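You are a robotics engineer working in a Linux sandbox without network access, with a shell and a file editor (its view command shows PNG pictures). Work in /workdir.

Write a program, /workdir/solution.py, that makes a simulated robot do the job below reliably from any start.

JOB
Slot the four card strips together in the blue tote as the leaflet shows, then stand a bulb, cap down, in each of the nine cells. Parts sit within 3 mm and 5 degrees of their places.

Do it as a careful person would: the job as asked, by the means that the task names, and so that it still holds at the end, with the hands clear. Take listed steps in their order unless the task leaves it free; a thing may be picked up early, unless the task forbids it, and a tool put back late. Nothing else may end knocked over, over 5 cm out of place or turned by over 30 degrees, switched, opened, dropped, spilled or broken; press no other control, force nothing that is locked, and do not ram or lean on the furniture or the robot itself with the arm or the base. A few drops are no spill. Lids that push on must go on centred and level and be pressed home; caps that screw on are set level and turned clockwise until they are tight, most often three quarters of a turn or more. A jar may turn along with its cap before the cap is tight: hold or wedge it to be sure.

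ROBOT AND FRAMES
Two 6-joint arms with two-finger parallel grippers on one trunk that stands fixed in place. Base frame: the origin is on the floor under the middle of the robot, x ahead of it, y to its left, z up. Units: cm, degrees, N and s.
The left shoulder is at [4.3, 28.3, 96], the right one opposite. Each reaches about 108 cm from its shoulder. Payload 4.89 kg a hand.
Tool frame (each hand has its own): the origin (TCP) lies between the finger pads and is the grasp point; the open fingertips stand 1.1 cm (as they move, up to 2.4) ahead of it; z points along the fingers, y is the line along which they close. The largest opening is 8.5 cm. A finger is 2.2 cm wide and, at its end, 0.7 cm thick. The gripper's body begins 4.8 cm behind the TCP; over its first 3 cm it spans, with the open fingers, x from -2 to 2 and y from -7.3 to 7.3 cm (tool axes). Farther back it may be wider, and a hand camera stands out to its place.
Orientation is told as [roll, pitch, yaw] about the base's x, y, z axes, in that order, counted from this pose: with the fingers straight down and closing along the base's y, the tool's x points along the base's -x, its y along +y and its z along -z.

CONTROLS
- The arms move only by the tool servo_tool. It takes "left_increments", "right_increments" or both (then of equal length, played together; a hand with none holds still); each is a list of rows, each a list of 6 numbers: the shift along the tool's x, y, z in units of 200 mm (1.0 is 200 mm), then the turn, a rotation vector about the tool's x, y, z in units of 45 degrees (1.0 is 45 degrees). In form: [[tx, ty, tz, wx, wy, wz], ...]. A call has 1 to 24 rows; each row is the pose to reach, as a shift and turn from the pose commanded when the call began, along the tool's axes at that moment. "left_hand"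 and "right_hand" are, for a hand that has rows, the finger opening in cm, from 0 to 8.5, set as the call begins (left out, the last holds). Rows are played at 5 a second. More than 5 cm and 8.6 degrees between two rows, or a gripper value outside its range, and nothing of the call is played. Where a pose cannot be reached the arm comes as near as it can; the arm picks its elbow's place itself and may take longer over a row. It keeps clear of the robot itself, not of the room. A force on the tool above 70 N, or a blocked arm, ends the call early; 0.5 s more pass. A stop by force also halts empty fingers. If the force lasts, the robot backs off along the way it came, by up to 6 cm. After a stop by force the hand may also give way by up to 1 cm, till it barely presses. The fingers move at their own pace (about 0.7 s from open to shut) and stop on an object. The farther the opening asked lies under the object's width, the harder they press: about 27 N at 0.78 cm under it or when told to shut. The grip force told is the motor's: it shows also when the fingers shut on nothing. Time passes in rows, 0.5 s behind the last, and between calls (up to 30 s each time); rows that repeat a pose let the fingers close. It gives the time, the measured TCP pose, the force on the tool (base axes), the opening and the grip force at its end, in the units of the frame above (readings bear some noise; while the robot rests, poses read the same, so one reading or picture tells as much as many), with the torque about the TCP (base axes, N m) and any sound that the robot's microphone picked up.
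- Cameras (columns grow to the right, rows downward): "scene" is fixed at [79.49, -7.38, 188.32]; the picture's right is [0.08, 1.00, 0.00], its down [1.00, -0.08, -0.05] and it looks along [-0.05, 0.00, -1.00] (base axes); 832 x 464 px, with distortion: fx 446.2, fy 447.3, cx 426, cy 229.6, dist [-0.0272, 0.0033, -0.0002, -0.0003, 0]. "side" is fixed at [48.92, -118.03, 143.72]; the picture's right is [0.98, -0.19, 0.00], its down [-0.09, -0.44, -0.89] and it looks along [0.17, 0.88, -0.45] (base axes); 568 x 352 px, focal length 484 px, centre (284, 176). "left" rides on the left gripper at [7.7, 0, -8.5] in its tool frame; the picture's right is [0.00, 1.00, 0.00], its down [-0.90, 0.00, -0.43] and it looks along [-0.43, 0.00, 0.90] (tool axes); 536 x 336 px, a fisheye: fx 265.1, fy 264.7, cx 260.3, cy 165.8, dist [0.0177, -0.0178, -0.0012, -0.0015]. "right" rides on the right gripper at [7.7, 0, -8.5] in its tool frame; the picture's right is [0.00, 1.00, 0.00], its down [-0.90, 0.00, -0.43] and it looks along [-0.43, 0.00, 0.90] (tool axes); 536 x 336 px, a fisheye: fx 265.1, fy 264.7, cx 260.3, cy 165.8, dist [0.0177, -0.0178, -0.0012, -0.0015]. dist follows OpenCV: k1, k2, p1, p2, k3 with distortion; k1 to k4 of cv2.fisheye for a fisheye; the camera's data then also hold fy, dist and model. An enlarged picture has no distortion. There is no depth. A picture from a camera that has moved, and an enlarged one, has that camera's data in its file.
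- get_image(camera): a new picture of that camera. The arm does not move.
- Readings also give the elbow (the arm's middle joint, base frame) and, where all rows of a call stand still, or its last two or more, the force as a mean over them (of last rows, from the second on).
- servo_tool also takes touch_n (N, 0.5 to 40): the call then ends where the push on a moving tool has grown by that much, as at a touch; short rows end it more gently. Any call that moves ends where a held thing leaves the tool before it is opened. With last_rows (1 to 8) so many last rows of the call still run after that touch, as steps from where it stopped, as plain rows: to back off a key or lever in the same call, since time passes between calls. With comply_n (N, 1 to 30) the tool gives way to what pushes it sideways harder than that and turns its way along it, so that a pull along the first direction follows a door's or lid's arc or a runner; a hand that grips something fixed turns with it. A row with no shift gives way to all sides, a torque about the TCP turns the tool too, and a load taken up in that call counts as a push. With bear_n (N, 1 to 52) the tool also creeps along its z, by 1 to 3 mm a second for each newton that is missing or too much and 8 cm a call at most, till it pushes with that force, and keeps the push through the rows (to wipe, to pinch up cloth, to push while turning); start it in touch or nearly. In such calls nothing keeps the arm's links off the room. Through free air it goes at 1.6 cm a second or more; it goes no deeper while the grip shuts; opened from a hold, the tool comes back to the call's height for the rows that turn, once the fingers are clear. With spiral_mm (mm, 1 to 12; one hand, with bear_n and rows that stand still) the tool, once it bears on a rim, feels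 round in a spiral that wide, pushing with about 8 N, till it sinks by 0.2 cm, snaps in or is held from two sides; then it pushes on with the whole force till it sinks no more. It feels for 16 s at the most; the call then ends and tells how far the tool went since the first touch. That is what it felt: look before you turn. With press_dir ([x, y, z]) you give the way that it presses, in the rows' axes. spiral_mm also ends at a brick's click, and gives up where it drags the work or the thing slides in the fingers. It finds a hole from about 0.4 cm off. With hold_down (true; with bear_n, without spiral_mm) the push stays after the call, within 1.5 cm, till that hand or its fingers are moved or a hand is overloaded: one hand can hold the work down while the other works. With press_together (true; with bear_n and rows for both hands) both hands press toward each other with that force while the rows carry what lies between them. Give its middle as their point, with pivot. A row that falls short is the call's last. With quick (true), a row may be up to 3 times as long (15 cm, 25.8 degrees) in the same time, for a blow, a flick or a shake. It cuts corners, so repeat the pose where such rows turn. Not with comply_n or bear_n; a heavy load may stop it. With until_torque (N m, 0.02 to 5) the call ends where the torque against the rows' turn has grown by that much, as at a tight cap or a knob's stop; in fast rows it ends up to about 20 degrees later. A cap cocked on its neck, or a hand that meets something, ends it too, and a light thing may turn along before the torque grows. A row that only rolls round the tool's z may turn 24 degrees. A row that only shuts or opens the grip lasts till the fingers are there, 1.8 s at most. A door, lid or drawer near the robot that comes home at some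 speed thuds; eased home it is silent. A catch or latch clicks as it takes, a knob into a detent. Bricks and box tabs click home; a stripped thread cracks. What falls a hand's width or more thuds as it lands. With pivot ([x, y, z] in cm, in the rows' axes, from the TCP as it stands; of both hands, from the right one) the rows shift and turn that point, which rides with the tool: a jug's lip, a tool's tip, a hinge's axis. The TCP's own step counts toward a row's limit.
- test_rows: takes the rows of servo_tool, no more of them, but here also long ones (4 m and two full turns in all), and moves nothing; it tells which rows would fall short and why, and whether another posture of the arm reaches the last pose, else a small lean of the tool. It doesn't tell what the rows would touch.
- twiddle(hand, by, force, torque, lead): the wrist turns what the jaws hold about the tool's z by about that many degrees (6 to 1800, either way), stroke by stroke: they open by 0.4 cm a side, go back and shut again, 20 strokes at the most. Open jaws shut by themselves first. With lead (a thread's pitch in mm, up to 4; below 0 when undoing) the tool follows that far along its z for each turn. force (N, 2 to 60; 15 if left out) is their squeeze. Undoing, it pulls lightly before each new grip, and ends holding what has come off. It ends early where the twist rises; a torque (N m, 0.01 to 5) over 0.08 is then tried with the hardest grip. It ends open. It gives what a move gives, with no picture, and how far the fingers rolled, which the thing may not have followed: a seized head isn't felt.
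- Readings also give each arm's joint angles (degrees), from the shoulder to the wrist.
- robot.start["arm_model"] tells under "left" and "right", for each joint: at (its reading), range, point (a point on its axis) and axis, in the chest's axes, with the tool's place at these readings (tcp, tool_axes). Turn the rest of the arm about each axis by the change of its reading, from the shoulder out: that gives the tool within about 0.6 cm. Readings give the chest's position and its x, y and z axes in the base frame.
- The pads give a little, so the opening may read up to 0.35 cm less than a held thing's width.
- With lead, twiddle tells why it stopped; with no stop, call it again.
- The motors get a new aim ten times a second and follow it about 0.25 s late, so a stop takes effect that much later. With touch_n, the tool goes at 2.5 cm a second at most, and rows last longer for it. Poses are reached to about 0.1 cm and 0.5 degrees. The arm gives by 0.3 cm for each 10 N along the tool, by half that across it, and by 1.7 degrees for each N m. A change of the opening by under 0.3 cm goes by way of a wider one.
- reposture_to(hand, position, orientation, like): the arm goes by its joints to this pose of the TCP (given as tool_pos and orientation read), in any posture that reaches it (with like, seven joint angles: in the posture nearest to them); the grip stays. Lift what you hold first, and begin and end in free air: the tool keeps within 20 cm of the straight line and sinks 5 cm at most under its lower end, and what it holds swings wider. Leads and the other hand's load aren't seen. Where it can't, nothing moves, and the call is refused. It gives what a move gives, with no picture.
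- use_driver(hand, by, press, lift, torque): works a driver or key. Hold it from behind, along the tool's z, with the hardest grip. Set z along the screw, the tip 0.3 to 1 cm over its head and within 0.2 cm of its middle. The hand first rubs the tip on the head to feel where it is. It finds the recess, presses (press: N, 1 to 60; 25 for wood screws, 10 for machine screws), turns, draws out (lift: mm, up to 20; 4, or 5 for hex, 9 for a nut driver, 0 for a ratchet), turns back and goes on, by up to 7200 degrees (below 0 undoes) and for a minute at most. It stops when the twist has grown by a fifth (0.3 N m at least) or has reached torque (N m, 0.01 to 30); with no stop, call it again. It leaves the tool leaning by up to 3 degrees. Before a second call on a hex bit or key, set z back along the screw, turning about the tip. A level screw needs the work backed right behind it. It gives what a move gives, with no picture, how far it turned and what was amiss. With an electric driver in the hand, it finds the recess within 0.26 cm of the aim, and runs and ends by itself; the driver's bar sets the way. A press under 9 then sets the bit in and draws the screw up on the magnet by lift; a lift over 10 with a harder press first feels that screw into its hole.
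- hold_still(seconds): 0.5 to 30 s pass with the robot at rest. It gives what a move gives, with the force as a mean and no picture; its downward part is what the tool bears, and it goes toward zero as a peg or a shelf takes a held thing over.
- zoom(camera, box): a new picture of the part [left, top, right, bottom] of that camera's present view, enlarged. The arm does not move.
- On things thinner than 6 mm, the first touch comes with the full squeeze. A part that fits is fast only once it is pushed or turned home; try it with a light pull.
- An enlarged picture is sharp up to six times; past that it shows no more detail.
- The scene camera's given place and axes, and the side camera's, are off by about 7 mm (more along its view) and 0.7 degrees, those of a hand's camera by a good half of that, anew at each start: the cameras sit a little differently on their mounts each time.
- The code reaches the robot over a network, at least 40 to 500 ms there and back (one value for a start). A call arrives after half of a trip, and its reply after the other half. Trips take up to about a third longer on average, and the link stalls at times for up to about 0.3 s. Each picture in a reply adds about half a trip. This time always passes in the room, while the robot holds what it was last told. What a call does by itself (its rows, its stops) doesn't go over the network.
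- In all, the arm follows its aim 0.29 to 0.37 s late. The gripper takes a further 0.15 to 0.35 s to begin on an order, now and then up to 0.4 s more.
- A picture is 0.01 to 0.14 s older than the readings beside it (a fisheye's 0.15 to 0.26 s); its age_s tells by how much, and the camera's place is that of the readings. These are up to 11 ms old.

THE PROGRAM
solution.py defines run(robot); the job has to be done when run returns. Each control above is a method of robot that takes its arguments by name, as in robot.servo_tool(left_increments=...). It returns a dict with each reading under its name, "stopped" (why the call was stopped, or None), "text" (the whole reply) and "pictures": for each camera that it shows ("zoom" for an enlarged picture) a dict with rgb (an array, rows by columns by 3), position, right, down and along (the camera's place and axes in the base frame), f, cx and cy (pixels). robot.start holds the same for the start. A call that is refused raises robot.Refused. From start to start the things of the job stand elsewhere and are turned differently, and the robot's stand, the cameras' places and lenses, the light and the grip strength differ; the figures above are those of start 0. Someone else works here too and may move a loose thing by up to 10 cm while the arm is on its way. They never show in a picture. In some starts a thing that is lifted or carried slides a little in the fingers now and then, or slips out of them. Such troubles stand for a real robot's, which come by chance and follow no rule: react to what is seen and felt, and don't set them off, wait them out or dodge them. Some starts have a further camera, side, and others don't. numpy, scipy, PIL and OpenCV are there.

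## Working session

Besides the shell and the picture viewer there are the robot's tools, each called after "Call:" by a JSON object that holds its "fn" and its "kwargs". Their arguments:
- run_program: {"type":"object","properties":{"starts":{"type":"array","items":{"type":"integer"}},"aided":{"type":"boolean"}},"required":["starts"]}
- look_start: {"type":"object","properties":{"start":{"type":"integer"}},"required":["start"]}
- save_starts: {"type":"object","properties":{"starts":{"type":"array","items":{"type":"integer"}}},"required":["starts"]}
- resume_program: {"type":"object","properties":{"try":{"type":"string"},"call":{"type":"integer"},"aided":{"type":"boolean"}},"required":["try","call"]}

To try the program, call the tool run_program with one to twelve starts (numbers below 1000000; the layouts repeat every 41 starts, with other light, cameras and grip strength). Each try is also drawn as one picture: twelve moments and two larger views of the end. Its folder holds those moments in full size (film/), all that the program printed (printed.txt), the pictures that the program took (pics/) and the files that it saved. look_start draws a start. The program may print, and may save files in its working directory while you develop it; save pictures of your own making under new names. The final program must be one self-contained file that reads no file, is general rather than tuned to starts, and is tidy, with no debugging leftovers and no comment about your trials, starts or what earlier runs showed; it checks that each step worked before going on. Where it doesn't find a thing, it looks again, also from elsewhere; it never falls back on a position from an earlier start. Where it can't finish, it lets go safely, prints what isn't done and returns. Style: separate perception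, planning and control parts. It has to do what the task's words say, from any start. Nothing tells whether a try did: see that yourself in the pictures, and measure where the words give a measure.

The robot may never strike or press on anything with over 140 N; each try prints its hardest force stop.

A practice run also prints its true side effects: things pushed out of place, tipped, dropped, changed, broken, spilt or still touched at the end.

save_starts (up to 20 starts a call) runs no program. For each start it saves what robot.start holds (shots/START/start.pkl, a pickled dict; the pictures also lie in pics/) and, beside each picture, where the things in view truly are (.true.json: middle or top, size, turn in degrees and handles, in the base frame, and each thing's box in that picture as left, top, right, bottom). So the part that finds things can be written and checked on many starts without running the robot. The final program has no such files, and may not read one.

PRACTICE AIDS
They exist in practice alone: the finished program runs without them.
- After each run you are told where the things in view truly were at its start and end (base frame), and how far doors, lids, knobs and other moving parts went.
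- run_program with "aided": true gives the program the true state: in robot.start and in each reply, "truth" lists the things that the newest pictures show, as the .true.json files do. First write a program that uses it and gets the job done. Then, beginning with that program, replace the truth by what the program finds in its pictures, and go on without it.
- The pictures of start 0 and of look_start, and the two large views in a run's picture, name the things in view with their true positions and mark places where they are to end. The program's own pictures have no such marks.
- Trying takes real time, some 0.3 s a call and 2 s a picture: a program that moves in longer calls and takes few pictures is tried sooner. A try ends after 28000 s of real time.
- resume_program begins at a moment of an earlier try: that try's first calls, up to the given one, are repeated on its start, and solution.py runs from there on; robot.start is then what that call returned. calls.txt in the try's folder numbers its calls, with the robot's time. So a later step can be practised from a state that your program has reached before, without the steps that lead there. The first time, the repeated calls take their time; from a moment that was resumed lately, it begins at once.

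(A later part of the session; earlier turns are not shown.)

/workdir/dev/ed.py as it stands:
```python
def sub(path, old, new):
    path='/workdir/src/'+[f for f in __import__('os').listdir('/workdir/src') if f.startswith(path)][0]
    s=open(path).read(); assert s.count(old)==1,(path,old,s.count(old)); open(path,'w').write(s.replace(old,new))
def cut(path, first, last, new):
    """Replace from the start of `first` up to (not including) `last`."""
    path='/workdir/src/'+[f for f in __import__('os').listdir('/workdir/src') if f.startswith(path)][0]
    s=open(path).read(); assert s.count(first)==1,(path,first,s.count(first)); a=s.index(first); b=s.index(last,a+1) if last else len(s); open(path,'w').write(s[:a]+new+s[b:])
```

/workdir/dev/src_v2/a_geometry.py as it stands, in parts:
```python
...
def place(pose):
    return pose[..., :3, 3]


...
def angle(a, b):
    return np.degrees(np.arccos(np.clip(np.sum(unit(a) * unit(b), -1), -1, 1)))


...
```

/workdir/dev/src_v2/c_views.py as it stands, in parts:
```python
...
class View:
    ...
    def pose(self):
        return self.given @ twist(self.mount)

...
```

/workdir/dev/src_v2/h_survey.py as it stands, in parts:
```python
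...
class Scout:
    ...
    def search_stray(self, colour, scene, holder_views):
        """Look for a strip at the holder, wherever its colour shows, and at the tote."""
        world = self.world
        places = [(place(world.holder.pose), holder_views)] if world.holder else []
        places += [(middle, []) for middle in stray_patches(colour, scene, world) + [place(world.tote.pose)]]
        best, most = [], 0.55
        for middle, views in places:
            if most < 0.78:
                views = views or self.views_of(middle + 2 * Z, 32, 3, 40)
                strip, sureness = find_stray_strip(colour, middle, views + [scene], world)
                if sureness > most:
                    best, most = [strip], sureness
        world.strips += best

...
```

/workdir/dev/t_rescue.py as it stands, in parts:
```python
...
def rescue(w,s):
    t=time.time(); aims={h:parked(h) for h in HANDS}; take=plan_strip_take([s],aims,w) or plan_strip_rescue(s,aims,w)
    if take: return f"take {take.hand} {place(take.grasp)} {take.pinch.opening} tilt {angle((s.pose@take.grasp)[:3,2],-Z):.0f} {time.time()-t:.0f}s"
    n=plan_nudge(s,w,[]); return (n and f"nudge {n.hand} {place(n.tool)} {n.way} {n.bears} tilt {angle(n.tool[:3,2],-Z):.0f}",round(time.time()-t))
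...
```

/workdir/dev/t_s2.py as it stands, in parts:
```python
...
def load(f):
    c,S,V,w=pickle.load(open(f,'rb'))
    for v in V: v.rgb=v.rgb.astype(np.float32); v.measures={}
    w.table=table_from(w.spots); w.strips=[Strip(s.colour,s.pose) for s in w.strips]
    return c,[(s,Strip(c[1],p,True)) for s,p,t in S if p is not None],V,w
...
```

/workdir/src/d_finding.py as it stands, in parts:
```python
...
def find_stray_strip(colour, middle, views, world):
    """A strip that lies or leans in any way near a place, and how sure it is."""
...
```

```bash
cd /workdir; cat src/j_job.py
```

```text
# ======================================================================================
# The job
# ======================================================================================

class Job:
    MOST_STEPS, MOST_SETBACKS, MOST_NUDGES, MOST_PUT_TRIES = 100, 16, 10, 3

    def __init__(self, robot):
        self.world = World()
        self.rig = Rig(robot, self.world)
        self.scout, self.handler = Scout(self.rig), Handler(self.rig)
        self.inspected = self.searched_again = False
        self.nudges, self.put_tries = [], 0

    def step(self):
        """Do the next thing that the state of the world calls for."""
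        world, rig = self.world, self.rig
        loaded = [arm for arm in rig.arms.values() if arm.load]
        self.inspected, self.put_tries = False, self.put_tries if loaded else 0
        if not world.surveyed or not world.left_to_do():
            self.scout.survey()
            self.inspected = True
        elif loaded:
            self.put(loaded[0])
        elif rig.heard_fall():
            world.surveyed = False
        elif world.open_grooves():
            self.take_strip(world.open_grooves()[0][0])
        else:
            self.take_bulb()

    def put(self, arm):
        """Put a load where it belongs. One that keeps giving trouble is set down, to be taken afresh."""
        self.put_tries += 1
        if self.put_tries > self.MOST_PUT_TRIES:
            self.put_tries, self.world.surveyed = 0, False
            self.handler.set_down(arm)
        elif isinstance(arm.load, Bulb):
            self.handler.put_bulb(arm)
        elif plan_strip_put(arm.hand, arm.load, arm.aim, self.world):
            self.handler.put_strip(arm)
        else:
            self.handler.hand_over(arm)

    def take_strip(self, colour):
        """A stray strip comes first, as it may lie on the others or in their way."""
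        world, aims = self.world, self.rig.aims()
        self.searched_again = bool(world.missing_strips()) and not self.searched_again
        if self.searched_again:
            raise Setback('a strip is missing')
        strips = [strip for strip in world.strips if strip.colour == colour]
        strays = [strip for strip in strips if strip.stray]
        take = plan_strip_take(strays or strips, aims, world)
        for strip in strays or strips:
            take = take or plan_strip_rescue(strip, aims, world)
        if take:
            self.handler.take(take)
            return
        nudge = plan_nudge(strays[0], world, self.nudges) if strays and len(self.nudges) < self.MOST_NUDGES else None
        if nudge is None:
            raise Setback(f'no {colour} strip can be taken')
        self.nudges.append((place(strays[0].pose), nudge.way))
        self.handler.nudge(nudge)
        world.surveyed = False

    def take_bulb(self):
        take = plan_next_bulb(self.rig.aims(), self.world)
        if take is None:
            raise Setback('no bulb can be taken')
        if take.thing.sure:
            self.handler.take(take)
        else:
            self.scout.look_closer(take.thing)

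    def withdraw(self):
        """Lift both hands clear of whatever they are at."""
        self.world.surveyed = False
        for arm in self.rig.arms.values():
            if place(arm.aim)[2] < TABLE + 14:
                if arm.load is None:
                    arm.draw_back(4, step=1.0)
                self.rig.rise(arm, TABLE + (19 if arm.load else 15), 1.5)

    def work(self):
        """Go on until a last look finds all in place. After any trouble, be it a step that failed or
        pictures that nothing can be made of, draw back and look at everything anew."""
        setbacks, troubled = 0, False
        for _ in range(self.MOST_STEPS):
            try:
                if troubled:
                    troubled = False
                    self.withdraw()
                self.step()
            except (Setback, ValueError, IndexError) as setback:
                print(f'Setback: {setback}.')
                setbacks, troubled = setbacks + 1, True
            if setbacks > self.MOST_SETBACKS or (self.inspected and not self.world.left_to_do()):
                return

    def finish(self):
        """Let go of whatever is still held, and take both hands off the table."""
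        for arm in self.rig.arms.values():
            try:
                if arm.load:
                    self.handler.set_down(arm)
                self.rig.park(arm)
            except Setback as setback:
                print(f'Setback: {setback}.')


def run(robot):
    job = Job(robot)
    job.work()
    job.finish()
    left = job.world.left_to_do() or ('' if job.inspected else 'the last check of the tote')
    print(f'Not done: {left}.' if left else 'Done: four strips and nine bulbs are in the tote.')
```

```bash
cd /workdir; cat src/d_finding.py
```

```text
# ======================================================================================
# Perception: finding things
# ======================================================================================

WORKSPACE = np.array([[44, -68], [122, 68]])


def table_grid(step, z, low=WORKSPACE[0], high=WORKSPACE[1]):
    xs, ys = np.meshgrid(np.arange(low[0], high[0], step), np.arange(low[1], high[1], step))
    return np.c_[xs.ravel(), ys.ravel(), np.full(xs.size, z)]


def match(thing, poses, views):
    """How well the thing's pattern of colours meets the views in each of the poses; 1 at best."""
    score = np.zeros(len(poses))
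    for points, measure, weight in thing.pattern():
        found = np.hstack([view.likeness(measure, apply(poses, points)) for view in views])
        seen = np.sum(~np.isnan(found), axis=1)
        unseen = np.maximum(0.6 * len(points) - seen, 0)
        score += weight * (np.nansum(found, axis=1) + 0.5 * unseen) / (seen + unseen)
    return score


def best_apart(poses, scores, count, distance, turned=180.0):
    """The indices of the best poses that differ from each other."""
    chosen, left = [], np.argsort(-scores)
    while len(left) and len(chosen) < count:
        chosen.append(left[0])
        one, rest = poses[left[0]], poses[left]
        alike = np.minimum(*(np.abs(rest[:, :3, k] @ one[:3, k]) for k in (0, 1))) > np.cos(np.radians(turned))
        left = left[(gap(rest, one) > distance) | ~alike]
    return chosen


def climb(score, pose, spread, rounds=6, tries=60):
    """Improve a pose by trying ever smaller steps at random."""
    chance = np.random.default_rng(0)
    for scale in 0.7 ** np.arange(rounds):
        poses = pose @ twist(np.vstack([np.zeros(6), chance.normal(size=(tries, 6)) * spread * scale]))
        scores = score(poses)
        pose = poses[np.argmax(scores)]
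    return pose, scores.max()


def flat(distance, degrees):
    """The spread of a thing that stands flat on the table."""
    return np.array([distance, distance, 0, 0, 0, degrees])


def find_standing(kind, views):
    """Search the table for a thing of this kind. Returns it in its likeliest pose, or None."""
    thing, spots = kind(None), table_grid(2.0, TABLE)
    points, measure, _ = thing.pattern()[0]
    probes = spots[:, None] + points[::3] * [0.5, 0.5, 1]
    promise = sum(np.nan_to_num(view.likeness(measure, probes)).mean(1) for view in views)
    spots = spots[promise >= 0.4 * promise.max()]
    poses = (shift(spots)[:, None] @ turn(Z, np.array(kind.YAWS))).reshape(-1, 4, 4)
    best = best_apart(poses, match(thing, poses, views), 4, 6.0, 25.0)
    pose, score = max((climb(lambda tried: match(thing, tried, views), poses[k], flat(1.2, 6)) for k in best),
                      key=lambda found: found[1])
    return thing.at(pose) if score > 0.42 else None


def fit_around(thing, views, distance):
    """Fit a standing thing from several starts around its pose. Returns the best, and its support."""
    tries = [thing.at(thing.pose @ shift(distance * offset)) for offset in np.vstack([np.zeros(3), circle(6)])]
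    supports = [fit(tried, views, flat(2, 5), (2 * distance, distance, 0.5, 0.3)) for tried in tries]
    return tries[np.argmax(supports)], max(supports)


def find_tote(views):
    """The tote is nearly square, so its outline has to tell which side is the longer one."""
    rough = find_standing(Tote, views)
    return rough and max((fit_around(rough.at(rough.pose @ turn(Z, yaw)), views, 1.5) for yaw in (0, 90)),
                         key=lambda found: found[1])[0]


def find_again(kind, known, views):
    """A standing thing in its present pose: where it was, if it shows there, or else where it fits best."""
    thing, support = fit_around(known, views, 1.0) if known else (None, -1.0)
    rough = find_standing(kind, views) if support < 0.6 else None
    other, better = fit_around(rough, views, 1.0) if rough else (None, -1.0)
    return other if better > support + 0.2 else thing if support > 0.4 else known


def calibrate(tote, views, scene, mounts):
    """Fit the tote and the cameras' mounts together. Returns whether all pictures agree."""
    for mount in mounts.values():
        mount[:] = 0
    hands = [mounts[hand] for hand in HANDS]
    fit(tote, views, flat(3, 3), (2.5, 1.5, 1, 0.5), mounts=hands, mount_spread=[0.3] * 6)
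    fit(tote, views, flat(1, 1), (0.4, 0.25, 0.15, 0.1), mounts=hands, mount_spread=[0.4] * 6)
    if len(views) < 4 or any(fit(tote, [view], flat(0, 0), (0.15,)) < 0.6 for view in views):
        return False
    rough, _ = climb(lambda poses: match(tote, poses, [scene]), tote.pose, flat(1.5, 0.5))
    seeming, _ = fit_around(tote.at(rough), [scene], 1.5)
    scene.mount[:3] = place(tote.pose - seeming.pose) @ scene.given[:3, :3]
    fit(tote, [scene], flat(0, 0), (1, 0.5, 0.3, 0.2), mounts=[scene.mount], mount_spread=[0.7, 0.7, 1.2, *[0.7] * 3])
    return True


def find_holder(views):
    """The holder, with its outline fitted; or None."""
    rough = find_standing(Holder, views)
    if rough is None:
        return None
    holders = [rough.at(rough.pose @ shift(0.8 * offset)) for offset in np.vstack([np.zeros(3), circle(4)])]
    return max(holders, key=lambda holder: fit(holder, views, flat(1, 4), (1.0, 0.6, 0.4, 0.2)))


def find_table(view):
    """Places all over the table's top, and those among them that lie well within its edges."""
    grid = table_grid(2.0, TABLE)
    green = grid[view.likeness(is_green, grid) > 0.9]
    if len(green) < 3:
        return green, green
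    hull = cv2.convexHull(green[:, :2].astype(np.float32))
    depths = np.array([cv2.pointPolygonTest(hull, (x, y), True) for x, y, _ in grid])
    return grid[depths >= 0], grid[depths > 9]


# ---- strips

def seen_colours(points, views, blockers, measure=None):
    """The colours, or a measure of them, at points: one row a view, nan where a point is not in sight."""
    rows = []
    for view in views:
        hidden = ~view.shows(points) | (view.blockers + blockers).hide(points, place(view.pose))
        values = view.likeness(measure, points)[:, None] if measure else view.colours(points)
        rows.append(np.where(hidden[:, None], np.nan, values))
    return np.array(rows)


def known_mean(values):
    return np.nanmean(values) if np.any(~np.isnan(values)) else 0.0


def colour_share(strip, views, blockers):
    """How much of what shows of a strip has the colour of its kind. Views that face it count most."""
    points = apply(strip.pose, strip.pattern()[0][0])
    shares = seen_colours(points, views, blockers, strip.measure)[..., 0]
    facing = np.abs([unit(place(view.pose) - points) @ strip.pose[:3, 1] for view in views]) ** 2 + 0.002
    return np.nansum(shares * facing) / max(facing[~np.isnan(shares)].sum(), 1e-6)


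def slot_contrast(strip, views, blockers):
    """How much the colour in the slots differs from that of the card on both sides of them."""
    slots = np.array([[x, 0, strip.slot_side * z] for x in (-strip.slot, strip.slot) for z in (0.7, 1.3, 1.9, 2.5)])
    left, slot, right = (seen_colours(apply(strip.pose, slots + aside * X), views, blockers)
                         for aside in (-0.8, 0, 0.8))
    return known_mean(np.linalg.norm(slot - (left + right) / 2, axis=-1) - np.linalg.norm(left - right, axis=-1) / 2)


def right_way_up(strip, views, blockers):
    """The strip, turned over if its slots show on the other side."""
    over = strip.at(strip.pose @ turn(X, 180))
    return over if slot_contrast(over, views, blockers) > slot_contrast(strip, views, blockers) + 0.02 else strip


def settle_strip(strip, views, blockers, spread):
    """Fit a strip from several starts along its length. Returns the best, and how sure it is."""
    tries = [strip.at(strip.pose @ shift(along * X)) for along in (0, -1.3, 1.3)]
    supports = [fit(tried, views, spread, (1.0, 0.6, 0.3, 0.2), blockers) for tried in tries]
    best = right_way_up(tries[np.argmax(supports)], views, blockers)
    support = fit(best, views, spread, (0.5, 0.3, 0.2, 0.12), blockers)
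    return best, support * min(colour_share(best, views, blockers) / 0.6, 1)


def align_holder(holder, views):
    """The holder, shifted so that its slots lie under the strips' bright top edges. The strips hide its own ends."""
    tops = np.array([[x, y, Strip.HEIGHT / 2] for y in (0, -0.5, 0.5) for x in np.r_[-10:-5.5, 6:10.5]])
    poses = holder.pose @ shift(np.outer(np.arange(-2.4, 2.45, 0.05), Y))
    points = np.array([apply(holder.at(pose).slots(), tops) for pose in poses])
    reds = np.array([view.colours(points)[..., 0] * view.shows(points) for view in views])
    reds = reds.reshape(len(views), len(poses), 4, 3, -1)
    ridges = np.maximum(reds[..., 0, :] - reds[..., 1:, :].max(-2), 0).mean((0, 2, 3))
    return holder.at(poses[np.argmax(ridges)]) if ridges.max() > 2.5 * np.median(ridges) + 0.003 else holder


def find_racked_strips(views, world):
    """The missing strips that stand in the holder."""
    missing, found = world.missing_strips(), []
    slots = [slot for slot in world.holder.slots() if all(gap(slot, strip.pose) > 2 for strip in world.strips)]
    for slot in slots if missing else ():
        blockers = sum((Strip('white', other).solids() for other in slots if other is not slot), world.solids())
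        tries = [settle_strip(Strip(colour, slot), views, blockers, [1, 1, 0.1, 1, 0.2, 3]) for colour in missing]
        found.append(max(tries, key=lambda one: one[1]))
    found.sort(key=lambda one: -one[1])
    return [strip for colour, count in missing.items()
            for strip in [strip for strip, sureness in found if strip.colour == colour and sureness > 0.6][:count]]


def stray_patches(colour, view, world):
    """Places where a picture shows a strip's colour that no known thing accounts for."""
    measure, grid = Strip(colour, None, stray=True).measure, world.table + 2 * Z
    probes = grid[:, None] + np.vstack([circle(6) * 2, circle(8) * 4])
    scores = np.nan_to_num(view.muted(measure, world.lookalikes(colour), world.table).likeness(measure, probes)).mean(1)
    return [grid[k] for k in best_apart(shift(grid), scores, 3, 18.0) if scores[k] > 0.3]


def strip_match(strip, poses, views):
    """Like `match`, but each view counts by how much of the strip's face it sees."""
    weights = np.array([np.abs(np.sum(poses[:, :3, 1] * unit(place(view.pose) - place(poses)), -1))
                        * view.shows(place(poses)) for view in views])
    return np.sum(weights * [match(strip, poses, [view]) for view in views], axis=0) / (weights.sum(0) + 0.4)


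def laid_flat(strip, views, blockers):
    """A strip that very nearly lies flat on the table does so exactly."""
    if apply(strip.pose, strip.grid(3.0))[:, 2].max() < TABLE + 0.7:
        face = strip.pose[:3, 1] * np.sign(strip.pose[2, 1])
        level = turn(unit(np.cross(face, Z)), angle(face, Z)) @ strip.pose
        strip.pose = frame(level[:3, :3], [*place(strip.pose)[:2], TABLE + Strip.THICK / 2])
        fit(strip, views, [0.3, 0, 0.3, 0, 1, 0], (0.3, 0.15), blockers)
    return strip


def has_own_room(strip, world):
    """Whether a strip stays outside of the known things, but for what it may have pushed them aside by."""
    points = apply(strip.pose, strip.grid(0.5))
    return (np.mean(world.things().distance(points) < 0) < 0.2
            and np.mean(world.contents(bulbs=False).distance(points) < 0) < 0.16)


def find_stray_strip(colour, middle, views, world):
    """A strip that lies or leans in any way near a place, and how sure it is."""
    strip, fixed = Strip(colour, None, stray=True), world.solids()
    masked = [view.muted(strip.measure, world.lookalikes(colour), world.table) for view in views]
    centres = np.vstack([table_grid(1.5, TABLE + z, middle[:2] - 16, middle[:2] + 16) for z in np.arange(0.2, 10, 1.4)])
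    probes = centres[:, None] + np.vstack([np.zeros(3), np.eye(3), -np.eye(3)]) * 1.5
    promise = np.mean([np.nan_to_num(view.likeness(strip.measure, probes), nan=0.3).mean(1) for view in masked], axis=0)
    turns = np.array([turn(Z, yaw) @ turn(Y, pitch) @ turn(X, roll) for yaw in range(0, 180, 10)
                      for pitch in (-14, 0, 14) for roll in (-60, -30, 0, 30, 60, 90)])
    poses = (shift(centres[np.argsort(-promise)[:450]])[:, None] @ turns).reshape(-1, 4, 4)
    corners = np.array(list(itertools.product((-1, 1), (0,), (-1, 1)))) * strip.half
    poses = poses[apply(poses, corners)[..., 2].min(1) > TABLE - 1.5]

    def score(tried):
        depth = np.maximum(-fixed.distance(apply(tried, strip.balls()[::4, :3]), 0.5), 0).max(1)
        return strip_match(strip, tried, masked) - 0.15 * depth

    scores = np.concatenate([strip_match(strip, part, masked) for part in np.array_split(poses, 12)])
    rough = [climb(score, poses[k], [1.5, 0.8, 0.8, 12, 4, 4], 10, 100)
             for k in best_apart(poses, scores, 12, 2.5, 20.0)]
    poses, scores = (np.array(column) for column in zip(*rough))
    found = [settle_strip(strip.at(poses[k]), views, fixed, [1.5, 1, 1, 10, 4, 4])
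             for k in best_apart(poses, scores, 5, 1.0, 8.0)]
    return max(((laid_flat(one, views, fixed), sureness) for one, sureness in found
                if strip_match(strip, one.pose[None], masked)[0] > 0.1 and has_own_room(one, world)),
               key=lambda one: one[1], default=(None, 0.0))


def is_home(strip, views, blockers):
    """Whether a strip is seen in this very pose."""
    seen = strip.at(strip.pose)
    support = fit(seen, views, [0.1, 0.1, 1, 0.5, 3, 0.3], (1.0, 0.5, 0.25, 0.12), blockers)
    rise = np.abs(apply(inverse(strip.pose) @ seen.pose, np.outer([-1, 1], X) * strip.half[0])[:, 2]).max()
    return support > 0.52 and rise < 0.45


# ---- bulbs

def roundness(view, centres, count):
    """How well a pale ball of a globe's size stands out at each centre, from 0 to 1; nan if unseen."""
    facing = pointing(centres - place(view.pose), centres)
    core, inner, outer = (view.likeness(paleness, apply(facing, circle(count) * Bulb.RADIUS * share))
                          for share in (0.4, 0.78, 1.22))
    inner = np.minimum(core, inner)
    return np.mean(np.clip((inner - outer) / (inner + 0.05) / 0.35, 0, 1) * np.clip(inner / 0.1 - 2.2, 0, 1), axis=1)


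def search_globes(views, low, high, blockers):
    """The centres of globes between two corners of the table, the surest first."""
    centres = np.vstack([table_grid(0.45, TABLE + z, low, high) for z in (2.45, 3.2, 4.2, 5.3, 6.37, 6.97)])
    pale = np.array([view.likeness(paleness, centres) for view in views])
    centres = centres[np.sum(pale > 0.28, axis=0) >= np.maximum(0.5 * np.sum(~np.isnan(pale), axis=0), 1)]
    centres = centres[blockers.distance(centres, 2.0) > 1.2]
    if len(centres):
        centres = centres[np.any([roundness(view, centres, 4) > 0.65 for view in views], axis=0)]
    if not len(centres):
        return []
    scores = np.array([np.where((view.blockers + blockers).hide(centres, place(view.pose), 0.7), np.nan,
                                roundness(view, centres, 16)) for view in views])
    counts = np.sum(~np.isnan(scores), axis=0) + 0.5
    found, free = [], np.ones(len(centres), bool)
    while True:
        totals = free * (np.nansum(scores, axis=0) + 0.15) / counts
        best = np.argmax(totals)
        if totals[best] < 0.62:
            return found
        found.append(centres[best])
        free &= np.linalg.norm(centres - centres[best], axis=1) > 4.2
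        for view, row in zip(views, scores):
            eye = place(view.pose)
            if row[best] > 0.4:
                row[np.linalg.norm(np.cross(centres - eye, unit(centres[best] - eye)), axis=1) < 1.5] *= 0.3


def likely_leans(centre, views, others):
    """The likeliest poses of a bulb with its globe here: the stem shows, and the cap rests on something low."""
    leans, azimuths = (grid.ravel() for grid in np.meshgrid(np.arange(0, 181, 4.0), np.arange(0, 360, 6.0)))
    axes = (turn(Z, azimuths) @ turn(Y, leans))[:, :3, 2]
    stem = Bulb(None).balls()[1:]
    gaps = (others.distance(centre + stem[:, 2:3] * axes[:, None], 4.0) - stem[:, 3]).min(1)
    doubts = 3 * np.abs(gaps) + leans / 80
    likely = np.argsort(doubts)[:900]
    axes, scores = axes[likely], -doubts[likely] * len(views)
    depths, across = (grid.reshape(-1, 1) for grid in np.meshgrid(np.arange(1.5, 5.3, 0.75), (-0.9, 0, 0.9)))
    for view in views:
        eye = place(view.pose)
        normal = np.cross(axes, unit(centre - eye))
        points = centre - depths * axes[:, None] + across * unit(normal)[:, None]
        hidden = (view.blockers + others).hide(points.reshape(-1, 3), eye, 0, 0.8).reshape(points.shape[:-1])
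        beside = np.linalg.norm(np.cross(unit(points - eye), centre - eye), axis=-1) > Bulb.RADIUS + 0.25
        votes = np.nan_to_num(view.likeness(is_white, points) - 0.4) * beside * ~hidden
        scores += votes.sum(1) * np.linalg.norm(normal, axis=1)
    return pointing(axes[best_apart(shift(axes), scores, 6, np.radians(9))], centre)


def showing(views, point):
    """The views that have a point in sight."""
    return [view for view in views if view.shows(point) and not view.blockers.hide(point[None], place(view.pose))[0]]


def upright_bulb(centre, world):
    """The bulb, if a globe at this place stands on its cap in a socket or freely; else None."""
    for tray in filter(None, (world.tote, world.carrier)):
        for cell in tray.CELLS:
            seat = place(tray.seat(cell))
            if np.linalg.norm((centre - seat)[:2]) < 0.6 and abs(centre[2] - seat[2]) < 0.4:
                return Bulb(pointing(centre - seat + Z * Bulb.FOOT, [*centre[:2], seat[2]]))
    floor = TABLE + (Carrier.FLOOR if world.carrier and world.carrier.covers(centre) else 0)
    props = sum((thing.solids() for thing in (world.tote, world.holder, *world.strips) if thing), Solids())
    if abs(centre[2] - floor - Bulb.FOOT) < 0.65 and props.distance(centre[None])[0] > Bulb.RADIUS + 0.15:
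        return Bulb(shift([*centre[:2], floor + Bulb.FOOT]))
    return None


def find_bulbs(views, world, low=WORKSPACE[0], high=WORKSPACE[1]):
    """The bulbs between two corners of the table, loose or in the tote."""
    fixed = world.solids(bulbs=False)
    globes = [Globe(shift(centre)) for centre in search_globes(views, low, high, world.leaflet_solids())]
    bulbs = []
    for globe in globes:
        rivals = Solids(balls=[[*place(other.pose), Bulb.RADIUS] for other in globes if other is not globe])
        others = fixed + rivals
        seen = showing(views, place(globe.pose))
        support = fit(globe, seen, [1, 1, 1, 0, 0, 0], (0.8, 0.4, 0.2, 0.15), others)
        if support < 0.5 or fixed.distance(place(globe.pose)[None])[0] < Bulb.RADIUS - 1.0:
            continue
        bulb = upright_bulb(place(globe.pose), world)
        if bulb is None:
            pale = rivals + world.lookalikes('white', bulbs=False)
            masked = [view.muted(is_white, pale, world.table) for view in seen]
            tries = [Bulb(pose) for pose in likely_leans(place(globe.pose), masked, others)]
            supports = [fit(tried, seen, [0.1, 0.1, 0.1, 1, 5, 0], (0.5, 0.3, 0.15), others) for tried in tries]
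            bulb = tries[np.argmax(supports - 0.015 * np.arange(len(tries)))]
        sights = np.array([place(view.pose) - place(bulb.pose) for view in seen])
        bulb.sure = bulb.lean() < 5 and angle(sights[:, None], sights).max() > 14
        bulbs.append(bulb)
    return bulbs


# ---- checks at work

def still_there(thing, views, blockers):
    """Whether a thing is where it is thought to be. If so, its pose is refined."""
    if isinstance(thing, Strip):
        seen = thing.at(thing.pose)
        support = fit(seen, views, [0.2, 0.2, 0.15, 0.5, 0.3, 1.0], (0.6, 0.3, 0.15, 0.1), blockers)
        good = support > (0.45 if colour_share(seen, views, blockers) > 0.3 else 0.7)
    elif isinstance(thing, Holder):
        seen = thing.at(thing.pose)
        good = fit(seen, views, flat(0.02, 0.1), (0.4, 0.2), blockers) > 0.5
    else:
        seen = Globe(shift(place(thing.pose)))
        good = fit(seen, views, [0.5, 0.5, 0.12, 0, 0, 0], (0.8, 0.4, 0.2, 0.1), blockers) > 0.55
        seen.pose = frame(thing.pose[:3, :3], place(seen.pose))
    if good and gap(seen.pose, thing.pose) < 0.8:
        thing.pose = seen.pose
        return True
    return False


def refit_held_bulb(bulb, views, blockers):
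    """Fit a held bulb. It is taken to have swung in the fingers only if that fits clearly better.

    How far it points toward a pad is fitted only if it is seen from two sides."""
    slid = max((bulb.at(shift(slide * Z) @ bulb.pose) for slide in (0, 0.7, -0.7)),
               key=lambda one: fit(one, views, [1, 0.1, 1, 0.3, 0.3, 0], (1.0, 0.6, 0.3, 0.15), blockers))
    tips, give = ((0, 12, -12), 9) if len(views) > 2 else ((0,), 1)
    best = slid.at(slid.pose)
    most = fit(best, views, [0.2, 0.1, 0.2, give, max(give, 3), 0], (0.15, 0.15, 0.1), blockers) + 0.03
    for swing, tip in itertools.product((5, -5, 12, -12, 22, -22, 35, -35, 50, -50, 70, -70), tips):
        tried = slid.at(slid.pose @ turn(Y, swing) @ turn(X, tip))
        support = fit(tried, views, [0.5, 0.1, 0.5, give, 9, 0], (0.6, 0.4, 0.25, 0.15, 0.1), blockers)
        if support > most + 0.02:
            best, most = tried, support
    return best, most


def refit_held_strip(strip, tool, views, blockers):
    """Fit a held strip, and judge the fit by the views that show its face."""
    closing = np.abs(tool[:3, 1] @ strip.pose[:3, :3])
    spread = np.r_[1.3 - 1.2 * closing, 2 + 7 * closing]
    if closing[1] > 0.9:
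        spread[[1, 3, 5]] = 0.05, 0.7, 0.5
    facing = [view for view in views if abs(unit(place(view.pose) - place(tool)) @ strip.pose[:3, 1]) > 0.25]
    slides = [(x, 0, z) for x, z in itertools.product(np.arange(-3.5, 3.6, 0.7), repeat=2)]
    pad = tool @ shift(Z)
    moves = (shift(slides)[:, None] @ turn(Y, np.arange(-80, 81, 4))).reshape(-1, 4, 4)
    poses = pad @ moves @ inverse(pad) @ strip.pose
    scores = strip_match(strip, poses, views) - 0.01 * gap(poses, strip.pose)
    likely = poses[best_apart(poses, scores, 5, 1.0, 6.0)]
    best, most = strip, 0.0
    for pose, farthest in [(strip.pose, 0.25), (strip.pose, 1.0)] + [(pose, 1.0) for pose in likely]:
        tried = strip.at(pose)
        fit(tried, views, spread, np.minimum((1.0, 0.6, 0.4, 0.25, 0.15, 0.1), farthest), blockers)
        support = fit(tried, facing, np.zeros(6), (0.12,), blockers)
        if support > most + 0.03:
            best, most = tried, support
    if strip.stray and facing:
        best = right_way_up(best, facing, blockers)
    return best, most


def refit_held(thing, tool, views, blockers):
    """Fit a held thing, which may have slid or swung between the pads. Returns it and its support."""
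    if isinstance(thing, Bulb):
        return refit_held_bulb(thing, views, blockers)
    return refit_held_strip(thing, tool, views, blockers)
```

```bash
cd /workdir; cat src/i_handling.py; cat dev/t_rescue.py | head -60; cat dev/t_s2.py; cat dev/trace.py; cat dev/drop.py
```

```text
# ======================================================================================
# Control: taking and putting
# ======================================================================================

class Handler:
    """Takes things and puts them, and checks each step."""

    def __init__(self, rig):
        self.rig, self.world = rig, rig.world

    def take(self, take):
        rig, world, arm, thing = self.rig, self.world, self.rig.arms[take.hand], take.thing
        arm.grip(take.pinch.opening)
        rig.travel(arm, backed(thing.pose @ take.grasp, BACK_OFF))
        if rig.heard_fall() or not still_there(thing, [rig.look(arm.hand)], world.solids(thing)):
            world.remove(thing)
            raise Setback('the thing to be taken is no longer in its place')
        rig.make_way(arm, (thing.pose @ take.grasp)[None])
        world.remove(thing)
        arm.move(backed(thing.pose @ take.grasp, 5))
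        if rig.heard_fall():
            raise Setback('something was heard to fall')
        self.close_in(arm, take)
        if isinstance(thing, Bulb):
            arm.load.sure = thing.lean() < 5
        rig.rise(arm, place(arm.aim)[2] + freeing_lift(thing, world.solids()), 1.0)

    @staticmethod
    def close_in(arm, take):
        """Come up to a thing along the fingers, and seize it."""
        tool = take.thing.pose @ take.grasp
        if arm.move(tool, step=0.5, rest=1, touch=4 if take.pinch.slack else 10):
            if gap(arm.pose, tool) > take.pinch.slack:
                raise Setback('the fingers met something on their way')
            arm.move(backed(arm.aim, 0.25), rest=1)
        arm.seize(take.thing, take.pinch)

    def nudge(self, nudge):
        """Shift a strip with the shut fingertips."""
        arm = self.rig.arms[nudge.hand]
        arm.grip(0.0)
        self.rig.travel(arm, lifted(nudge.tool, BACK_OFF))
        self.rig.make_way(arm, np.stack([nudge.tool, shift(nudge.way) @ nudge.tool]))
        arm.move(lifted(nudge.tool, 3))
        touched = arm.move(lifted(nudge.tool, -1.5 * nudge.bears), step=0.3, touch=3)
        if touched != nudge.bears or gap(arm.pose, nudge.tool) > 1.5:
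            raise Setback('the fingertips did not come down as planned')
        stroke = between(arm.aim, shift(nudge.way) @ arm.aim, 22)
        if nudge.bears:
            arm.play(stroke, bear_n=3, press_dir=(-arm.aim[2, :3]).tolist())
        else:
            arm.play(stroke, touch_n=5)
        arm.move(lifted(arm.aim, BACK_OFF))

    def see_load(self, arm, views):
        """See how the load sits in the fingers."""
        thing, support = refit_held(arm.carried(), arm.pose, views, self.world.solids())
        if support < 0.4:
            raise Setback('the held thing was not seen clearly')
        arm.load = thing.at(inverse(arm.pose) @ thing.pose) if isinstance(thing, Strip) else held(thing, arm.pose)

    def hand_over(self, giver):
        """Pass a strip to the other hand, which takes it by its top edge."""
        rig, taker = self.rig, giver.partner
        for _ in range(3):
            plan = plan_hand_over(giver.hand, giver.load, giver.pinch.span, rig.aims(), self.world)
            if plan is None:
                self.set_down(giver)
                raise Setback('the strip can be neither put in nor passed on')
            offer, grasp = plan
            rig.travel(giver, offer)
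            expected = giver.carried().pose @ grasp
            self.see_load(giver, rig.watch(giver, place(giver.carried().pose), offer[None]))
            if is_near(giver.carried().pose @ grasp, expected, 1.0, 8):
                taker.grip(FACES.opening)
                rig.travel(taker, backed(giver.carried().pose @ grasp, BACK_OFF))
                self.close_in(taker, Take(taker.hand, giver.carried(), grasp, FACES))
                giver.release(min(giver.pinch.span + 2, WIDE_OPEN))
                giver.draw_back(BACK_OFF)
                return
        raise Setback('the held thing does not stay still in the fingers')

    def set_down(self, arm):
        """Lower the load onto a clear place of the table, or else onto whatever is beneath it, and let go."""
        poses = plan_set_down(arm.hand, arm.load, arm.aim, self.world)
        if len(poses):
            self.rig.travel(arm, lifted(poses[0], 5))
        balls = arm.load.balls()
        bottom = (apply(arm.carried().pose, balls[:, :3])[:, 2] - balls[:, 3]).min()
        arm.move(lifted(arm.aim, TABLE - 1 - bottom), step=0.5, touch=3)
        arm.release(arm.pinch.opening)
        arm.draw_back(BACK_OFF, step=1.0)

    def check_load(self, arm, put, anew):
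        """See how the load sits in the fingers and where its tray stands. Returns the put, brought up to date."""
        tools = put.poses @ inverse(arm.load.pose)
        middle = apply(arm.pose @ arm.load.pose, arm.load.balls()[:, :3]).mean(0)
        coming = np.concatenate([tools, backed(tools[-1:], BACK_OFF)])
        views = self.rig.watch(arm, middle - Z, coming, anew)
        if isinstance(arm.load, Bulb) and (anew or not arm.load.sure):
            across = np.cross(arm.carried().pose[:3, 2], middle - place(views[-1].pose))
            views += filter(None, [self.rig.look_along(across, arm, middle - Z, coming)])
        self.see_load(arm, views)
        if put.tray is None:
            return put
        before = put.tray.pose
        if fit(put.tray, views, flat(0.3, 0.7), (0.8, 0.4, 0.2, 0.12), self.world.contents() + self.rig.loads()) < 0.45:
            put.tray.pose = before
            raise Setback('a tray is no longer in its place')
        return put._replace(poses=put.tray.pose @ inverse(before) @ put.poses)

    def hover(self, arm, plan, anew):
        """Bring the load over its place until a check finds it there. Returns the put."""
        for attempt in range(4):
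            put = plan()
            if put is None:
                raise Setback('there is no way to put the held thing')
            self.rig.travel(arm, put.poses[0] @ inverse(arm.load.pose))
            put = self.check_load(arm, put, anew and not attempt)
            if is_near(arm.carried().pose, put.poses[0], 0.6, 4):
                return put
        raise Setback('the held thing does not stay still in the fingers')

    def put_strip(self, arm):
        world = self.world

        def plan():
            found = plan_strip_put(arm.hand, arm.load, arm.aim, world)
            return found and found[0]

        for attempt in range(4):
            put = self.hover(arm, plan, attempt > 0)
            if self.insert_strip(arm, put.poses @ inverse(arm.load.pose)):
                break
        else:
            raise Setback('the strip does not go into its grooves')
        strip = arm.load.at(put.poses[-1])
        arm.release(STRIP_RELEASE)
        arm.draw_back(BACK_OFF)
        if not is_home(strip, self.rig.watch(arm, place(strip.pose) + 2 * Z, arm.aim[None]), world.solids()):
            raise Setback('the strip is not home')
        world.grooves.add(put.key)

    @staticmethod
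    def insert_strip(arm, tools):
        """Lead the strip into its grooves. Where it catches, lift it out again and return False."""
        arm.move(tools[0])
        if not arm.move(tools[1], step=0.4, touch=5):
            arm.move(*tools[2:4], step=0.2)
            arm.move(tools[4], lifted(tools[5], -0.3), step=0.4, touch=12)
            if place(arm.pose - tools[5])[2] < 0.4:
                return True
        arm.move(lifted(arm.aim, place(tools[0] - arm.aim)[2]), step=1.0)
        return False

    def put_bulb(self, arm):
        world = self.world

        def plan():
            puts = (plan_bulb_put(kind, arm.hand, arm.load, arm.aim, world) for kind in BULB_LEANS)
            return next(filter(None, puts), None)

        for attempt in range(4):
            put = self.hover(arm, plan, attempt > 0)
            if self.seat_bulb(arm, *put.poses @ inverse(arm.load.pose), attempt):
                break
        else:
            raise Setback('the bulb does not go into its place')
        bulb = arm.load.at(put.poses[-1])
        arm.release(BULB_RELEASE if put.tray is world.tote else GLOBE.opening)
        arm.draw_back(2, step=0.6)
        arm.draw_back(BACK_OFF - 2)
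        if not still_there(bulb, [self.rig.look(arm.hand)], world.solids()):
            raise Setback('the bulb did not stay where it was put')
        world.add_bulb(bulb)

    @staticmethod
    def seat_bulb(arm, top, home, attempt):
        """Lower the bulb until it bears on the floor. Where its cap meets a socket's rim, try just beside;
        if that fails too, lift it out again and return False."""
        arm.move(top)
        if not arm.move(lifted(home, 3.0), step=0.5, touch=5):
            for offset in np.vstack([np.zeros(3), 0.13 * apply(turn(Z, 45 * attempt), circle(4))]):
                aim = shift(offset) @ home
                if offset.any():
                    arm.move(lifted(aim, 2.9), step=0.5)
                touched = arm.move(lifted(aim, -0.6), step=0.25, touch=3)
                height = place(arm.pose - home)[2]
                if touched and height < 0.35:
                    return True
                if not 1.6 < height < 2.8:
                    break
        arm.move(lifted(arm.aim, place(top - arm.aim)[2]), step=1.0)
        return False


from lib import *
def rescue(w,s):
    t=time.time(); aims={h:parked(h) for h in HANDS}; take=plan_strip_take([s],aims,w) or plan_strip_rescue(s,aims,w)
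    if take: return f"take {take.hand} {place(take.grasp)} {take.pinch.opening} tilt {angle((s.pose@take.grasp)[:3,2],-Z):.0f} {time.time()-t:.0f}s"
    n=plan_nudge(s,w,[]); return (n and f"nudge {n.hand} {place(n.tool)} {n.way} {n.bears} tilt {angle(n.tool[:3,2],-Z):.0f}",round(time.time()-t))
if __name__=='__main__':
    for run,i in (('012_start33',117),('012_start1',45),('012_start0',46),('012_start10',93)):
        S=states(run); w=world_of([s for s in S if s['i']==i][0]); first=world_of(S[1])
        w.strips=[s for s in w.strips if s.colour=='white']+[s for s in first.strips if s.colour=='brown']
        s=[x for x in w.strips if x.stray][0]; print(run,place(s.pose),rescue(w,s))
"""find_stray_strip on the cached searches: t_s2.py [prefix...]"""
from lib import *
import __main__,lib
from multiprocessing import Pool
for k in ('View','World','Solids','Strip','Tote','Carrier','Holder','Leaflet','Bulb'): setattr(__main__,k,getattr(lib,k))
def load(f):
    c,S,V,w=pickle.load(open(f,'rb'))
    for v in V: v.rgb=v.rgb.astype(np.float32); v.measures={}
    w.table=table_from(w.spots); w.strips=[Strip(s.colour,s.pose) for s in w.strips]
    return c,[(s,Strip(c[1],p,True)) for s,p,t in S if p is not None],V,w
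def err(a,b):
    C=np.array(list(itertools.product((-1,1),(0,),(-1,1))))*a.half; A,B=apply(a.pose,C),apply(b.pose,C)
    return np.linalg.norm(A[:,None]-B,axis=2).min(1).max(), a.pose[:3,2]@b.pose[:3,2]<0
def one(f):
    c,S,V,w=load(f); t=time.time(); s,sure=find_stray_strip(c[1],c[2],V,w); name=os.path.basename(f)[:-4].replace('_start','_')
    if not S: return name,('FALSE' if sure>.55 else 'none'),sure,0,time.time()-t
    e,flip=min(err(s,x) for _,x in S) if s else (99,0)
    return name,('MISS' if sure<=.55 else 'WRONG' if e>.7 else 'flip' if flip else 'ok'),sure,e,time.time()-t
FILES=sorted(glob.glob('/workdir/dev/s2/*.pkl')+glob.glob('/workdir/dev/sc/*.pkl'),key=os.path.basename)
if __name__=='__main__':
    F=[f for f in FILES if not sys.argv[1:] or any(os.path.basename(f).startswith(p) for p in sys.argv[1:])]
    with Pool(2) as p: R=p.map(one,F,1)
    print(collections.Counter(r[1] for r in R),'%.0fs each'%np.mean([r[4] for r in R]))
    print('; '.join(f'{n} {k} {s:.2f} e{e:.1f}' for n,k,s,e,t in R if k not in('ok','none')))
    print('ok sureness',np.percentile([r[2] for r in R if r[1]=='ok'],[0,10,25,50]),'none',np.percentile([r[2] for r in R if r[1]=='none'] or [0],[50,90,100]))
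    pickle.dump(R,open('s2_last.pkl','wb'))


# ---- development tracing ----
import functools as _ft, sys as _sys
_LOG = []; _REC = [None]
def _now(): return _REC[0].now() if _REC[0] else (0, 0)
def _say(*a):
    _LOG.append('%3d %6.1f ' % _now() + ' '.join(str(x) for x in a))
def _true_of(thing):
    T = (_REC[0].truth if _REC[0] else None) or []
    if isinstance(thing, Strip): name, c = thing.colour + ' partition', place(thing.pose)
    elif isinstance(thing, Bulb): name, c = 'pearl', place(thing.pose) - 1.97 * thing.pose[:3, 2]
    else: name, c = {'Tote': 'tote', 'Carrier': 'carrier', 'Holder': 'holder', 'Leaflet': 'xx'}[type(thing).__name__], place(thing.pose) + Z * {'Tote': 2.8, 'Carrier': 1.4}.get(type(thing).__name__, 1.3)
    T = [t for t in T if name in t['name']]
    if not T: return ''
    t = min(T, key=lambda t: np.linalg.norm(np.array(t['centre']) - c))
    return f"err {c - t['centre']} true yaw {t['yaw']} tilt {t.get('tilt')}"
def _show(thing):
    if thing is None: return 'None'
    return f"{getattr(thing, 'colour', type(thing).__name__)} {place(thing.pose)} yaw {heading(thing.pose):.1f} tilt {angle(thing.pose[:3, 2], Z):.1f} {_true_of(thing)}"
def _wrap(owner, name, before=None, after=None):
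    f = owner[name] if isinstance(owner, dict) else getattr(owner, name)
    @_ft.wraps(f)
    def g(*a, **k):
        if before: before(*a, **k)
        t = _time.process_time()
        try: r = f(*a, **k)
        except Setback as e:
            if not getattr(e, 'said', 0): _say('SETBACK in', name, e); e.said = 1
            raise
        if after: after(r, *a, **k)
        if _time.process_time() - t > 4 and isinstance(owner, dict): _say('   slow', name, round(_time.process_time() - t, 1))
        return r
    if isinstance(owner, dict): owner[name] = g
    else: setattr(owner, name, g)
def _world(r, self):
    w = self.world
    _say('SURVEY grooves', sorted(w.grooves), 'cells', len(w.cells), 'bulbs', len(w.bulbs), 'strips', len(w.strips))
    for t in [w.tote, w.carrier, w.holder] + w.strips + w.bulbs: _say('    ', _show(t), '' if getattr(t, 'sure', True) else 'unsure')
_G = globals()
_wrap(Scout, 'survey', after=_world)
_wrap(Scout, 'look_closer', after=lambda r, s, b: _say('closer', _show(b)))
_wrap(Handler, 'take', before=lambda s, t: _say('TAKE', t.hand, _show(t.thing), place(t.grasp), 'tool tilt %.0f lean %.0f open %.1f' % (angle(-(t.thing.pose @ t.grasp)[:3, 2], Z), angle(-t.grasp[:3, 2], Z), t.pinch.opening)))
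_wrap(Handler, 'put_strip', after=lambda r, s, a: _say('PUT strip', sorted(s.world.grooves)))
_wrap(Handler, 'put_bulb', after=lambda r, s, a: _say('PUT bulb', len(s.world.cells)))
_wrap(Handler, 'check_load', after=lambda r, s, a, p, n: _say('  check', type(p.tray).__name__, p.key, 'off', untwist(inverse(r.poses[0]) @ a.carried().pose), 'tray moved', place(r.poses[-1] - p.poses[-1])))
_wrap(_G, 'refit_held', after=lambda r, t, *a: _say('  held %.2f' % r[1], untwist(inverse(t.pose) @ r[0].pose), _show(r[0])))
_wrap(_G, 'still_there', after=lambda r, t, *a: _say('  there', r, _show(t)))
_wrap(Arm, 'follow', after=lambda r, s, path, step=4, rest=0, touch=None: _say('   follow', s.hand, 'touched' if r else 'free', 'left', place(path[-1] - s.pose), 'F', s.force) if touch else None)
_wrap(Job, 'step')
for _n in ('find_bulbs', 'plan_next_bulb', 'plan_strip_take', 'find_racked_strips', 'plan_strip_rescue', 'plan_route', 'plan_nudge'): _wrap(_G, _n)
_wrap(_G, 'find_stray_strip', after=lambda r, c, m, v, w: _say('  stray', c, m, [x.i for x in v], _show(r[0]) if r[1] > .55 else 'None', '%.2f' % r[1]))
_wrap(_G, 'plan_hand_over', after=lambda r, g, load, *a: _say('  hand over', g, r and (place(r[0]), 'tilts %.0f %.0f' % (angle(r[0][:3, 2], -Z), angle((r[0] @ load.pose @ r[1])[:3, 2], -Z)), place(r[1]))))
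_wrap(Handler, 'nudge', before=lambda s, d: _say('NUDGE', d.hand, place(d.tool), d.way, d.bears, 'tilt %.0f' % angle(d.tool[:3, 2], -Z)))
_wrap(Handler, 'hand_over', after=lambda r, s, g: _say('HANDED'))
_wrap(Handler, 'set_down', before=lambda s, a: _say('SET DOWN'))
_wrap(Arm, 'seize', after=lambda r, s, t, p: _say('  seized', s.width))
_fit = fit
def fit(thing, views, *a, **k):
    p = thing.pose; r = _fit(thing, views, *a, **k); who = _sys._getframe(1).f_code.co_name
    if who not in ("refit_held_bulb", "refit_held_strip", 'find_bulbs', 'refit_held', 'find_tote', 'calibrate', '<genexpr>', 'locate_stands', '<lambda>', '<listcomp>', 'settle_strip', 'find_holder', 'fit_around'): _say('   fit', who, type(thing).__name__, '%.2f' % r, untwist(inverse(p) @ thing.pose))
    return r
_run = run
def run(robot):
    rec = _REC[0] = robot if isinstance(robot, Rec) else Rec(robot)
    try: _run(rec)
    except _Stop as e: _say('STOP', e); print('STOP', e)
    except Exception: _LOG.append(_tb.format_exc()); print(_tb.format_exc()[-600:])
    if rec is not robot:
        rec.save(); open('log.txt', 'w').write('\n'.join(_LOG) + '\n')
    print('calls %d t %.0f' % rec.now())
_CASES = []; _STATES = []
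def _plain(t): return None if t is None else (type(t).__name__, getattr(t, 'colour', None), t.pose.copy(), getattr(t, 'stray', False))
def _views(vs): return [(v.i, v.cam, v.mount.copy(), v.blockers.boxes, v.blockers.balls) for v in vs]
def _tagview(r, s, picture, camera): r.i, r.cam = _now()[0], camera
_wrap(Rig, 'view', after=_tagview)
_wrap(_G, 'refit_held', before=lambda t, tool, vs, b: _CASES.append(('held', _now()[0], _plain(t), tool, _views(vs), (b.boxes, b.balls))))
_wrap(_G, 'still_there', before=lambda t, vs, b: _CASES.append(('there', _now()[0], _plain(t), None, _views(vs), (b.boxes, b.balls))))
def _snap(job):
    w = job.world
    return dict(i=_now()[0], things={k: _plain(getattr(w, k)) for k in ('tote', 'carrier', 'holder', 'leaflet')}, strips=[_plain(t) for t in w.strips], bulbs=[_plain(t) for t in w.bulbs],
                grooves=set(w.grooves), cells=set(w.cells), spots=w.spots, surveyed=w.surveyed, mounts={k: m.copy() for k, m in job.rig.mounts.items()},
                arms={h: (a.aim, a.opening, _plain(a.load)) for h, a in job.rig.arms.items()})
class _Stop(Exception): pass
def _before_step(job):
    _STATES.append(_snap(job)); S = [l[11:] for l in _LOG if 'SETBACK' in l]
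    if len(S) > 2 and len(set(S[-3:])) == 1 and not any('PUT' in l for l in _LOG[[k for k, l in enumerate(_LOG) if 'SETBACK' in l][-3]:]): raise _Stop('same setback three times')
_wrap(Job, 'step', before=_before_step)
_save = Rec.save
def _save_all(s): _save(s); _pk.dump((_CASES, _STATES), open('cases.pkl', 'wb'))
Rec.save = _save_all
_wrap(_G, 'is_home', before=lambda t, vs, b: _CASES.append(('home', _now()[0], _plain(t), None, _views(vs), (b.boxes, b.balls))))
_T0 = _time.time()
def _cap(job):
    if _time.time() - _T0 > 2700 and type(_REC[0].r).__name__ != 'Tape': raise _Stop('real time cap')
_wrap(Job, 'step', before=_cap)


# ---- development: drop strips on purpose, and stop when they are all home ----
_follow = Arm.follow; _DROPS = {'left': 4, 'rng': None, 'at': None}
def _dropping(s, path, step=4.0, rest=0, touch=None):
    d = _DROPS
    if d['rng'] is None: d['rng'] = np.random.default_rng(int(abs(s.robot.start['left_contact_force'][0] * 977 + s.robot.start['right_tool_pos'][0] * 1e4)))
    if isinstance(s.load, Strip) and d['left'] and step == 3.0 and gap(s.aim, path[-1]) > 10 and s.pinch is FACES and d['at'] != len(_WORLD[0].grooves):
        d['left'] -= 1; d['at'] = len(_WORLD[0].grooves); k = int(d['rng'].uniform(0.02, 1) * (len(path) - 2)) + 1
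        _follow(s, path[:k], step); _say('DROP at', k, 'of', len(path), place(s.carried().pose)); s.grip(1.2)
    return _follow(s, path, step, rest, touch)
Arm.follow = _dropping
_WORLD = [None]
def _strips_only(job):
    _WORLD[0] = job.world
    if len(job.world.grooves) == 4: raise _Stop('strips home')
_wrap(Job, 'step', before=_strips_only)
Scout.locate_bulbs = lambda self, scene, views: self.world.sort_bulbs(find_bulbs([scene] + views[-2:], self.world))
```

```bash
cd /workdir/dev; python3 - <<'E'
from ed import *
sub('h','best, most = [], 0.55','best, most = [], 0.62')
E
cat > t_lean.py <<'E'
from t_s2 import *
from t_rescue import rescue
def go(n):
    f=glob.glob(f'/workdir/dev/s2/{n}*')[0]
    c,S,V,w=load(f); s,sure=find_stray_strip(c[1],c[2],V,w)
    if s is None: return n,None
    w.strips.append(s)
    return n,round(sure,2),place(s.pose).round(1),'lean %.0f'%angle(s.pose[:3,2],Z),rescue(w,s)
if __name__=='__main__':
    with Pool(2) as p:
        for r in p.map(go,['026_start143_105','026_start144_173','026_start148_101','026_start149_105'],1): print(*r)
E
OMP_NUM_THREADS=1 timeout 550 python3 t_lean.py
```

```text
026_start143_105 0.83 [82.  17.4 79.6] lean 31 take left [0.   0.   4.63] 3.0 tilt 31 2s
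026_start144_173 0.87 [86.4 23.2 79.1] lean 45 take left [ 6.5  -0.88  0.  ] 7.4 tilt 45 4s
026_start148_101 0.85 [68.2 19.9 79.6] lean 24 take left [7.49 0.   3.64] 3.0 tilt 21 2s
026_start149_105 0.89 [85.9 43.7 78.5] lean 53 ('nudge left [98.98 45.66 80.27] [-3.73 -0.71  0.  ] False tilt 15', 6)
```

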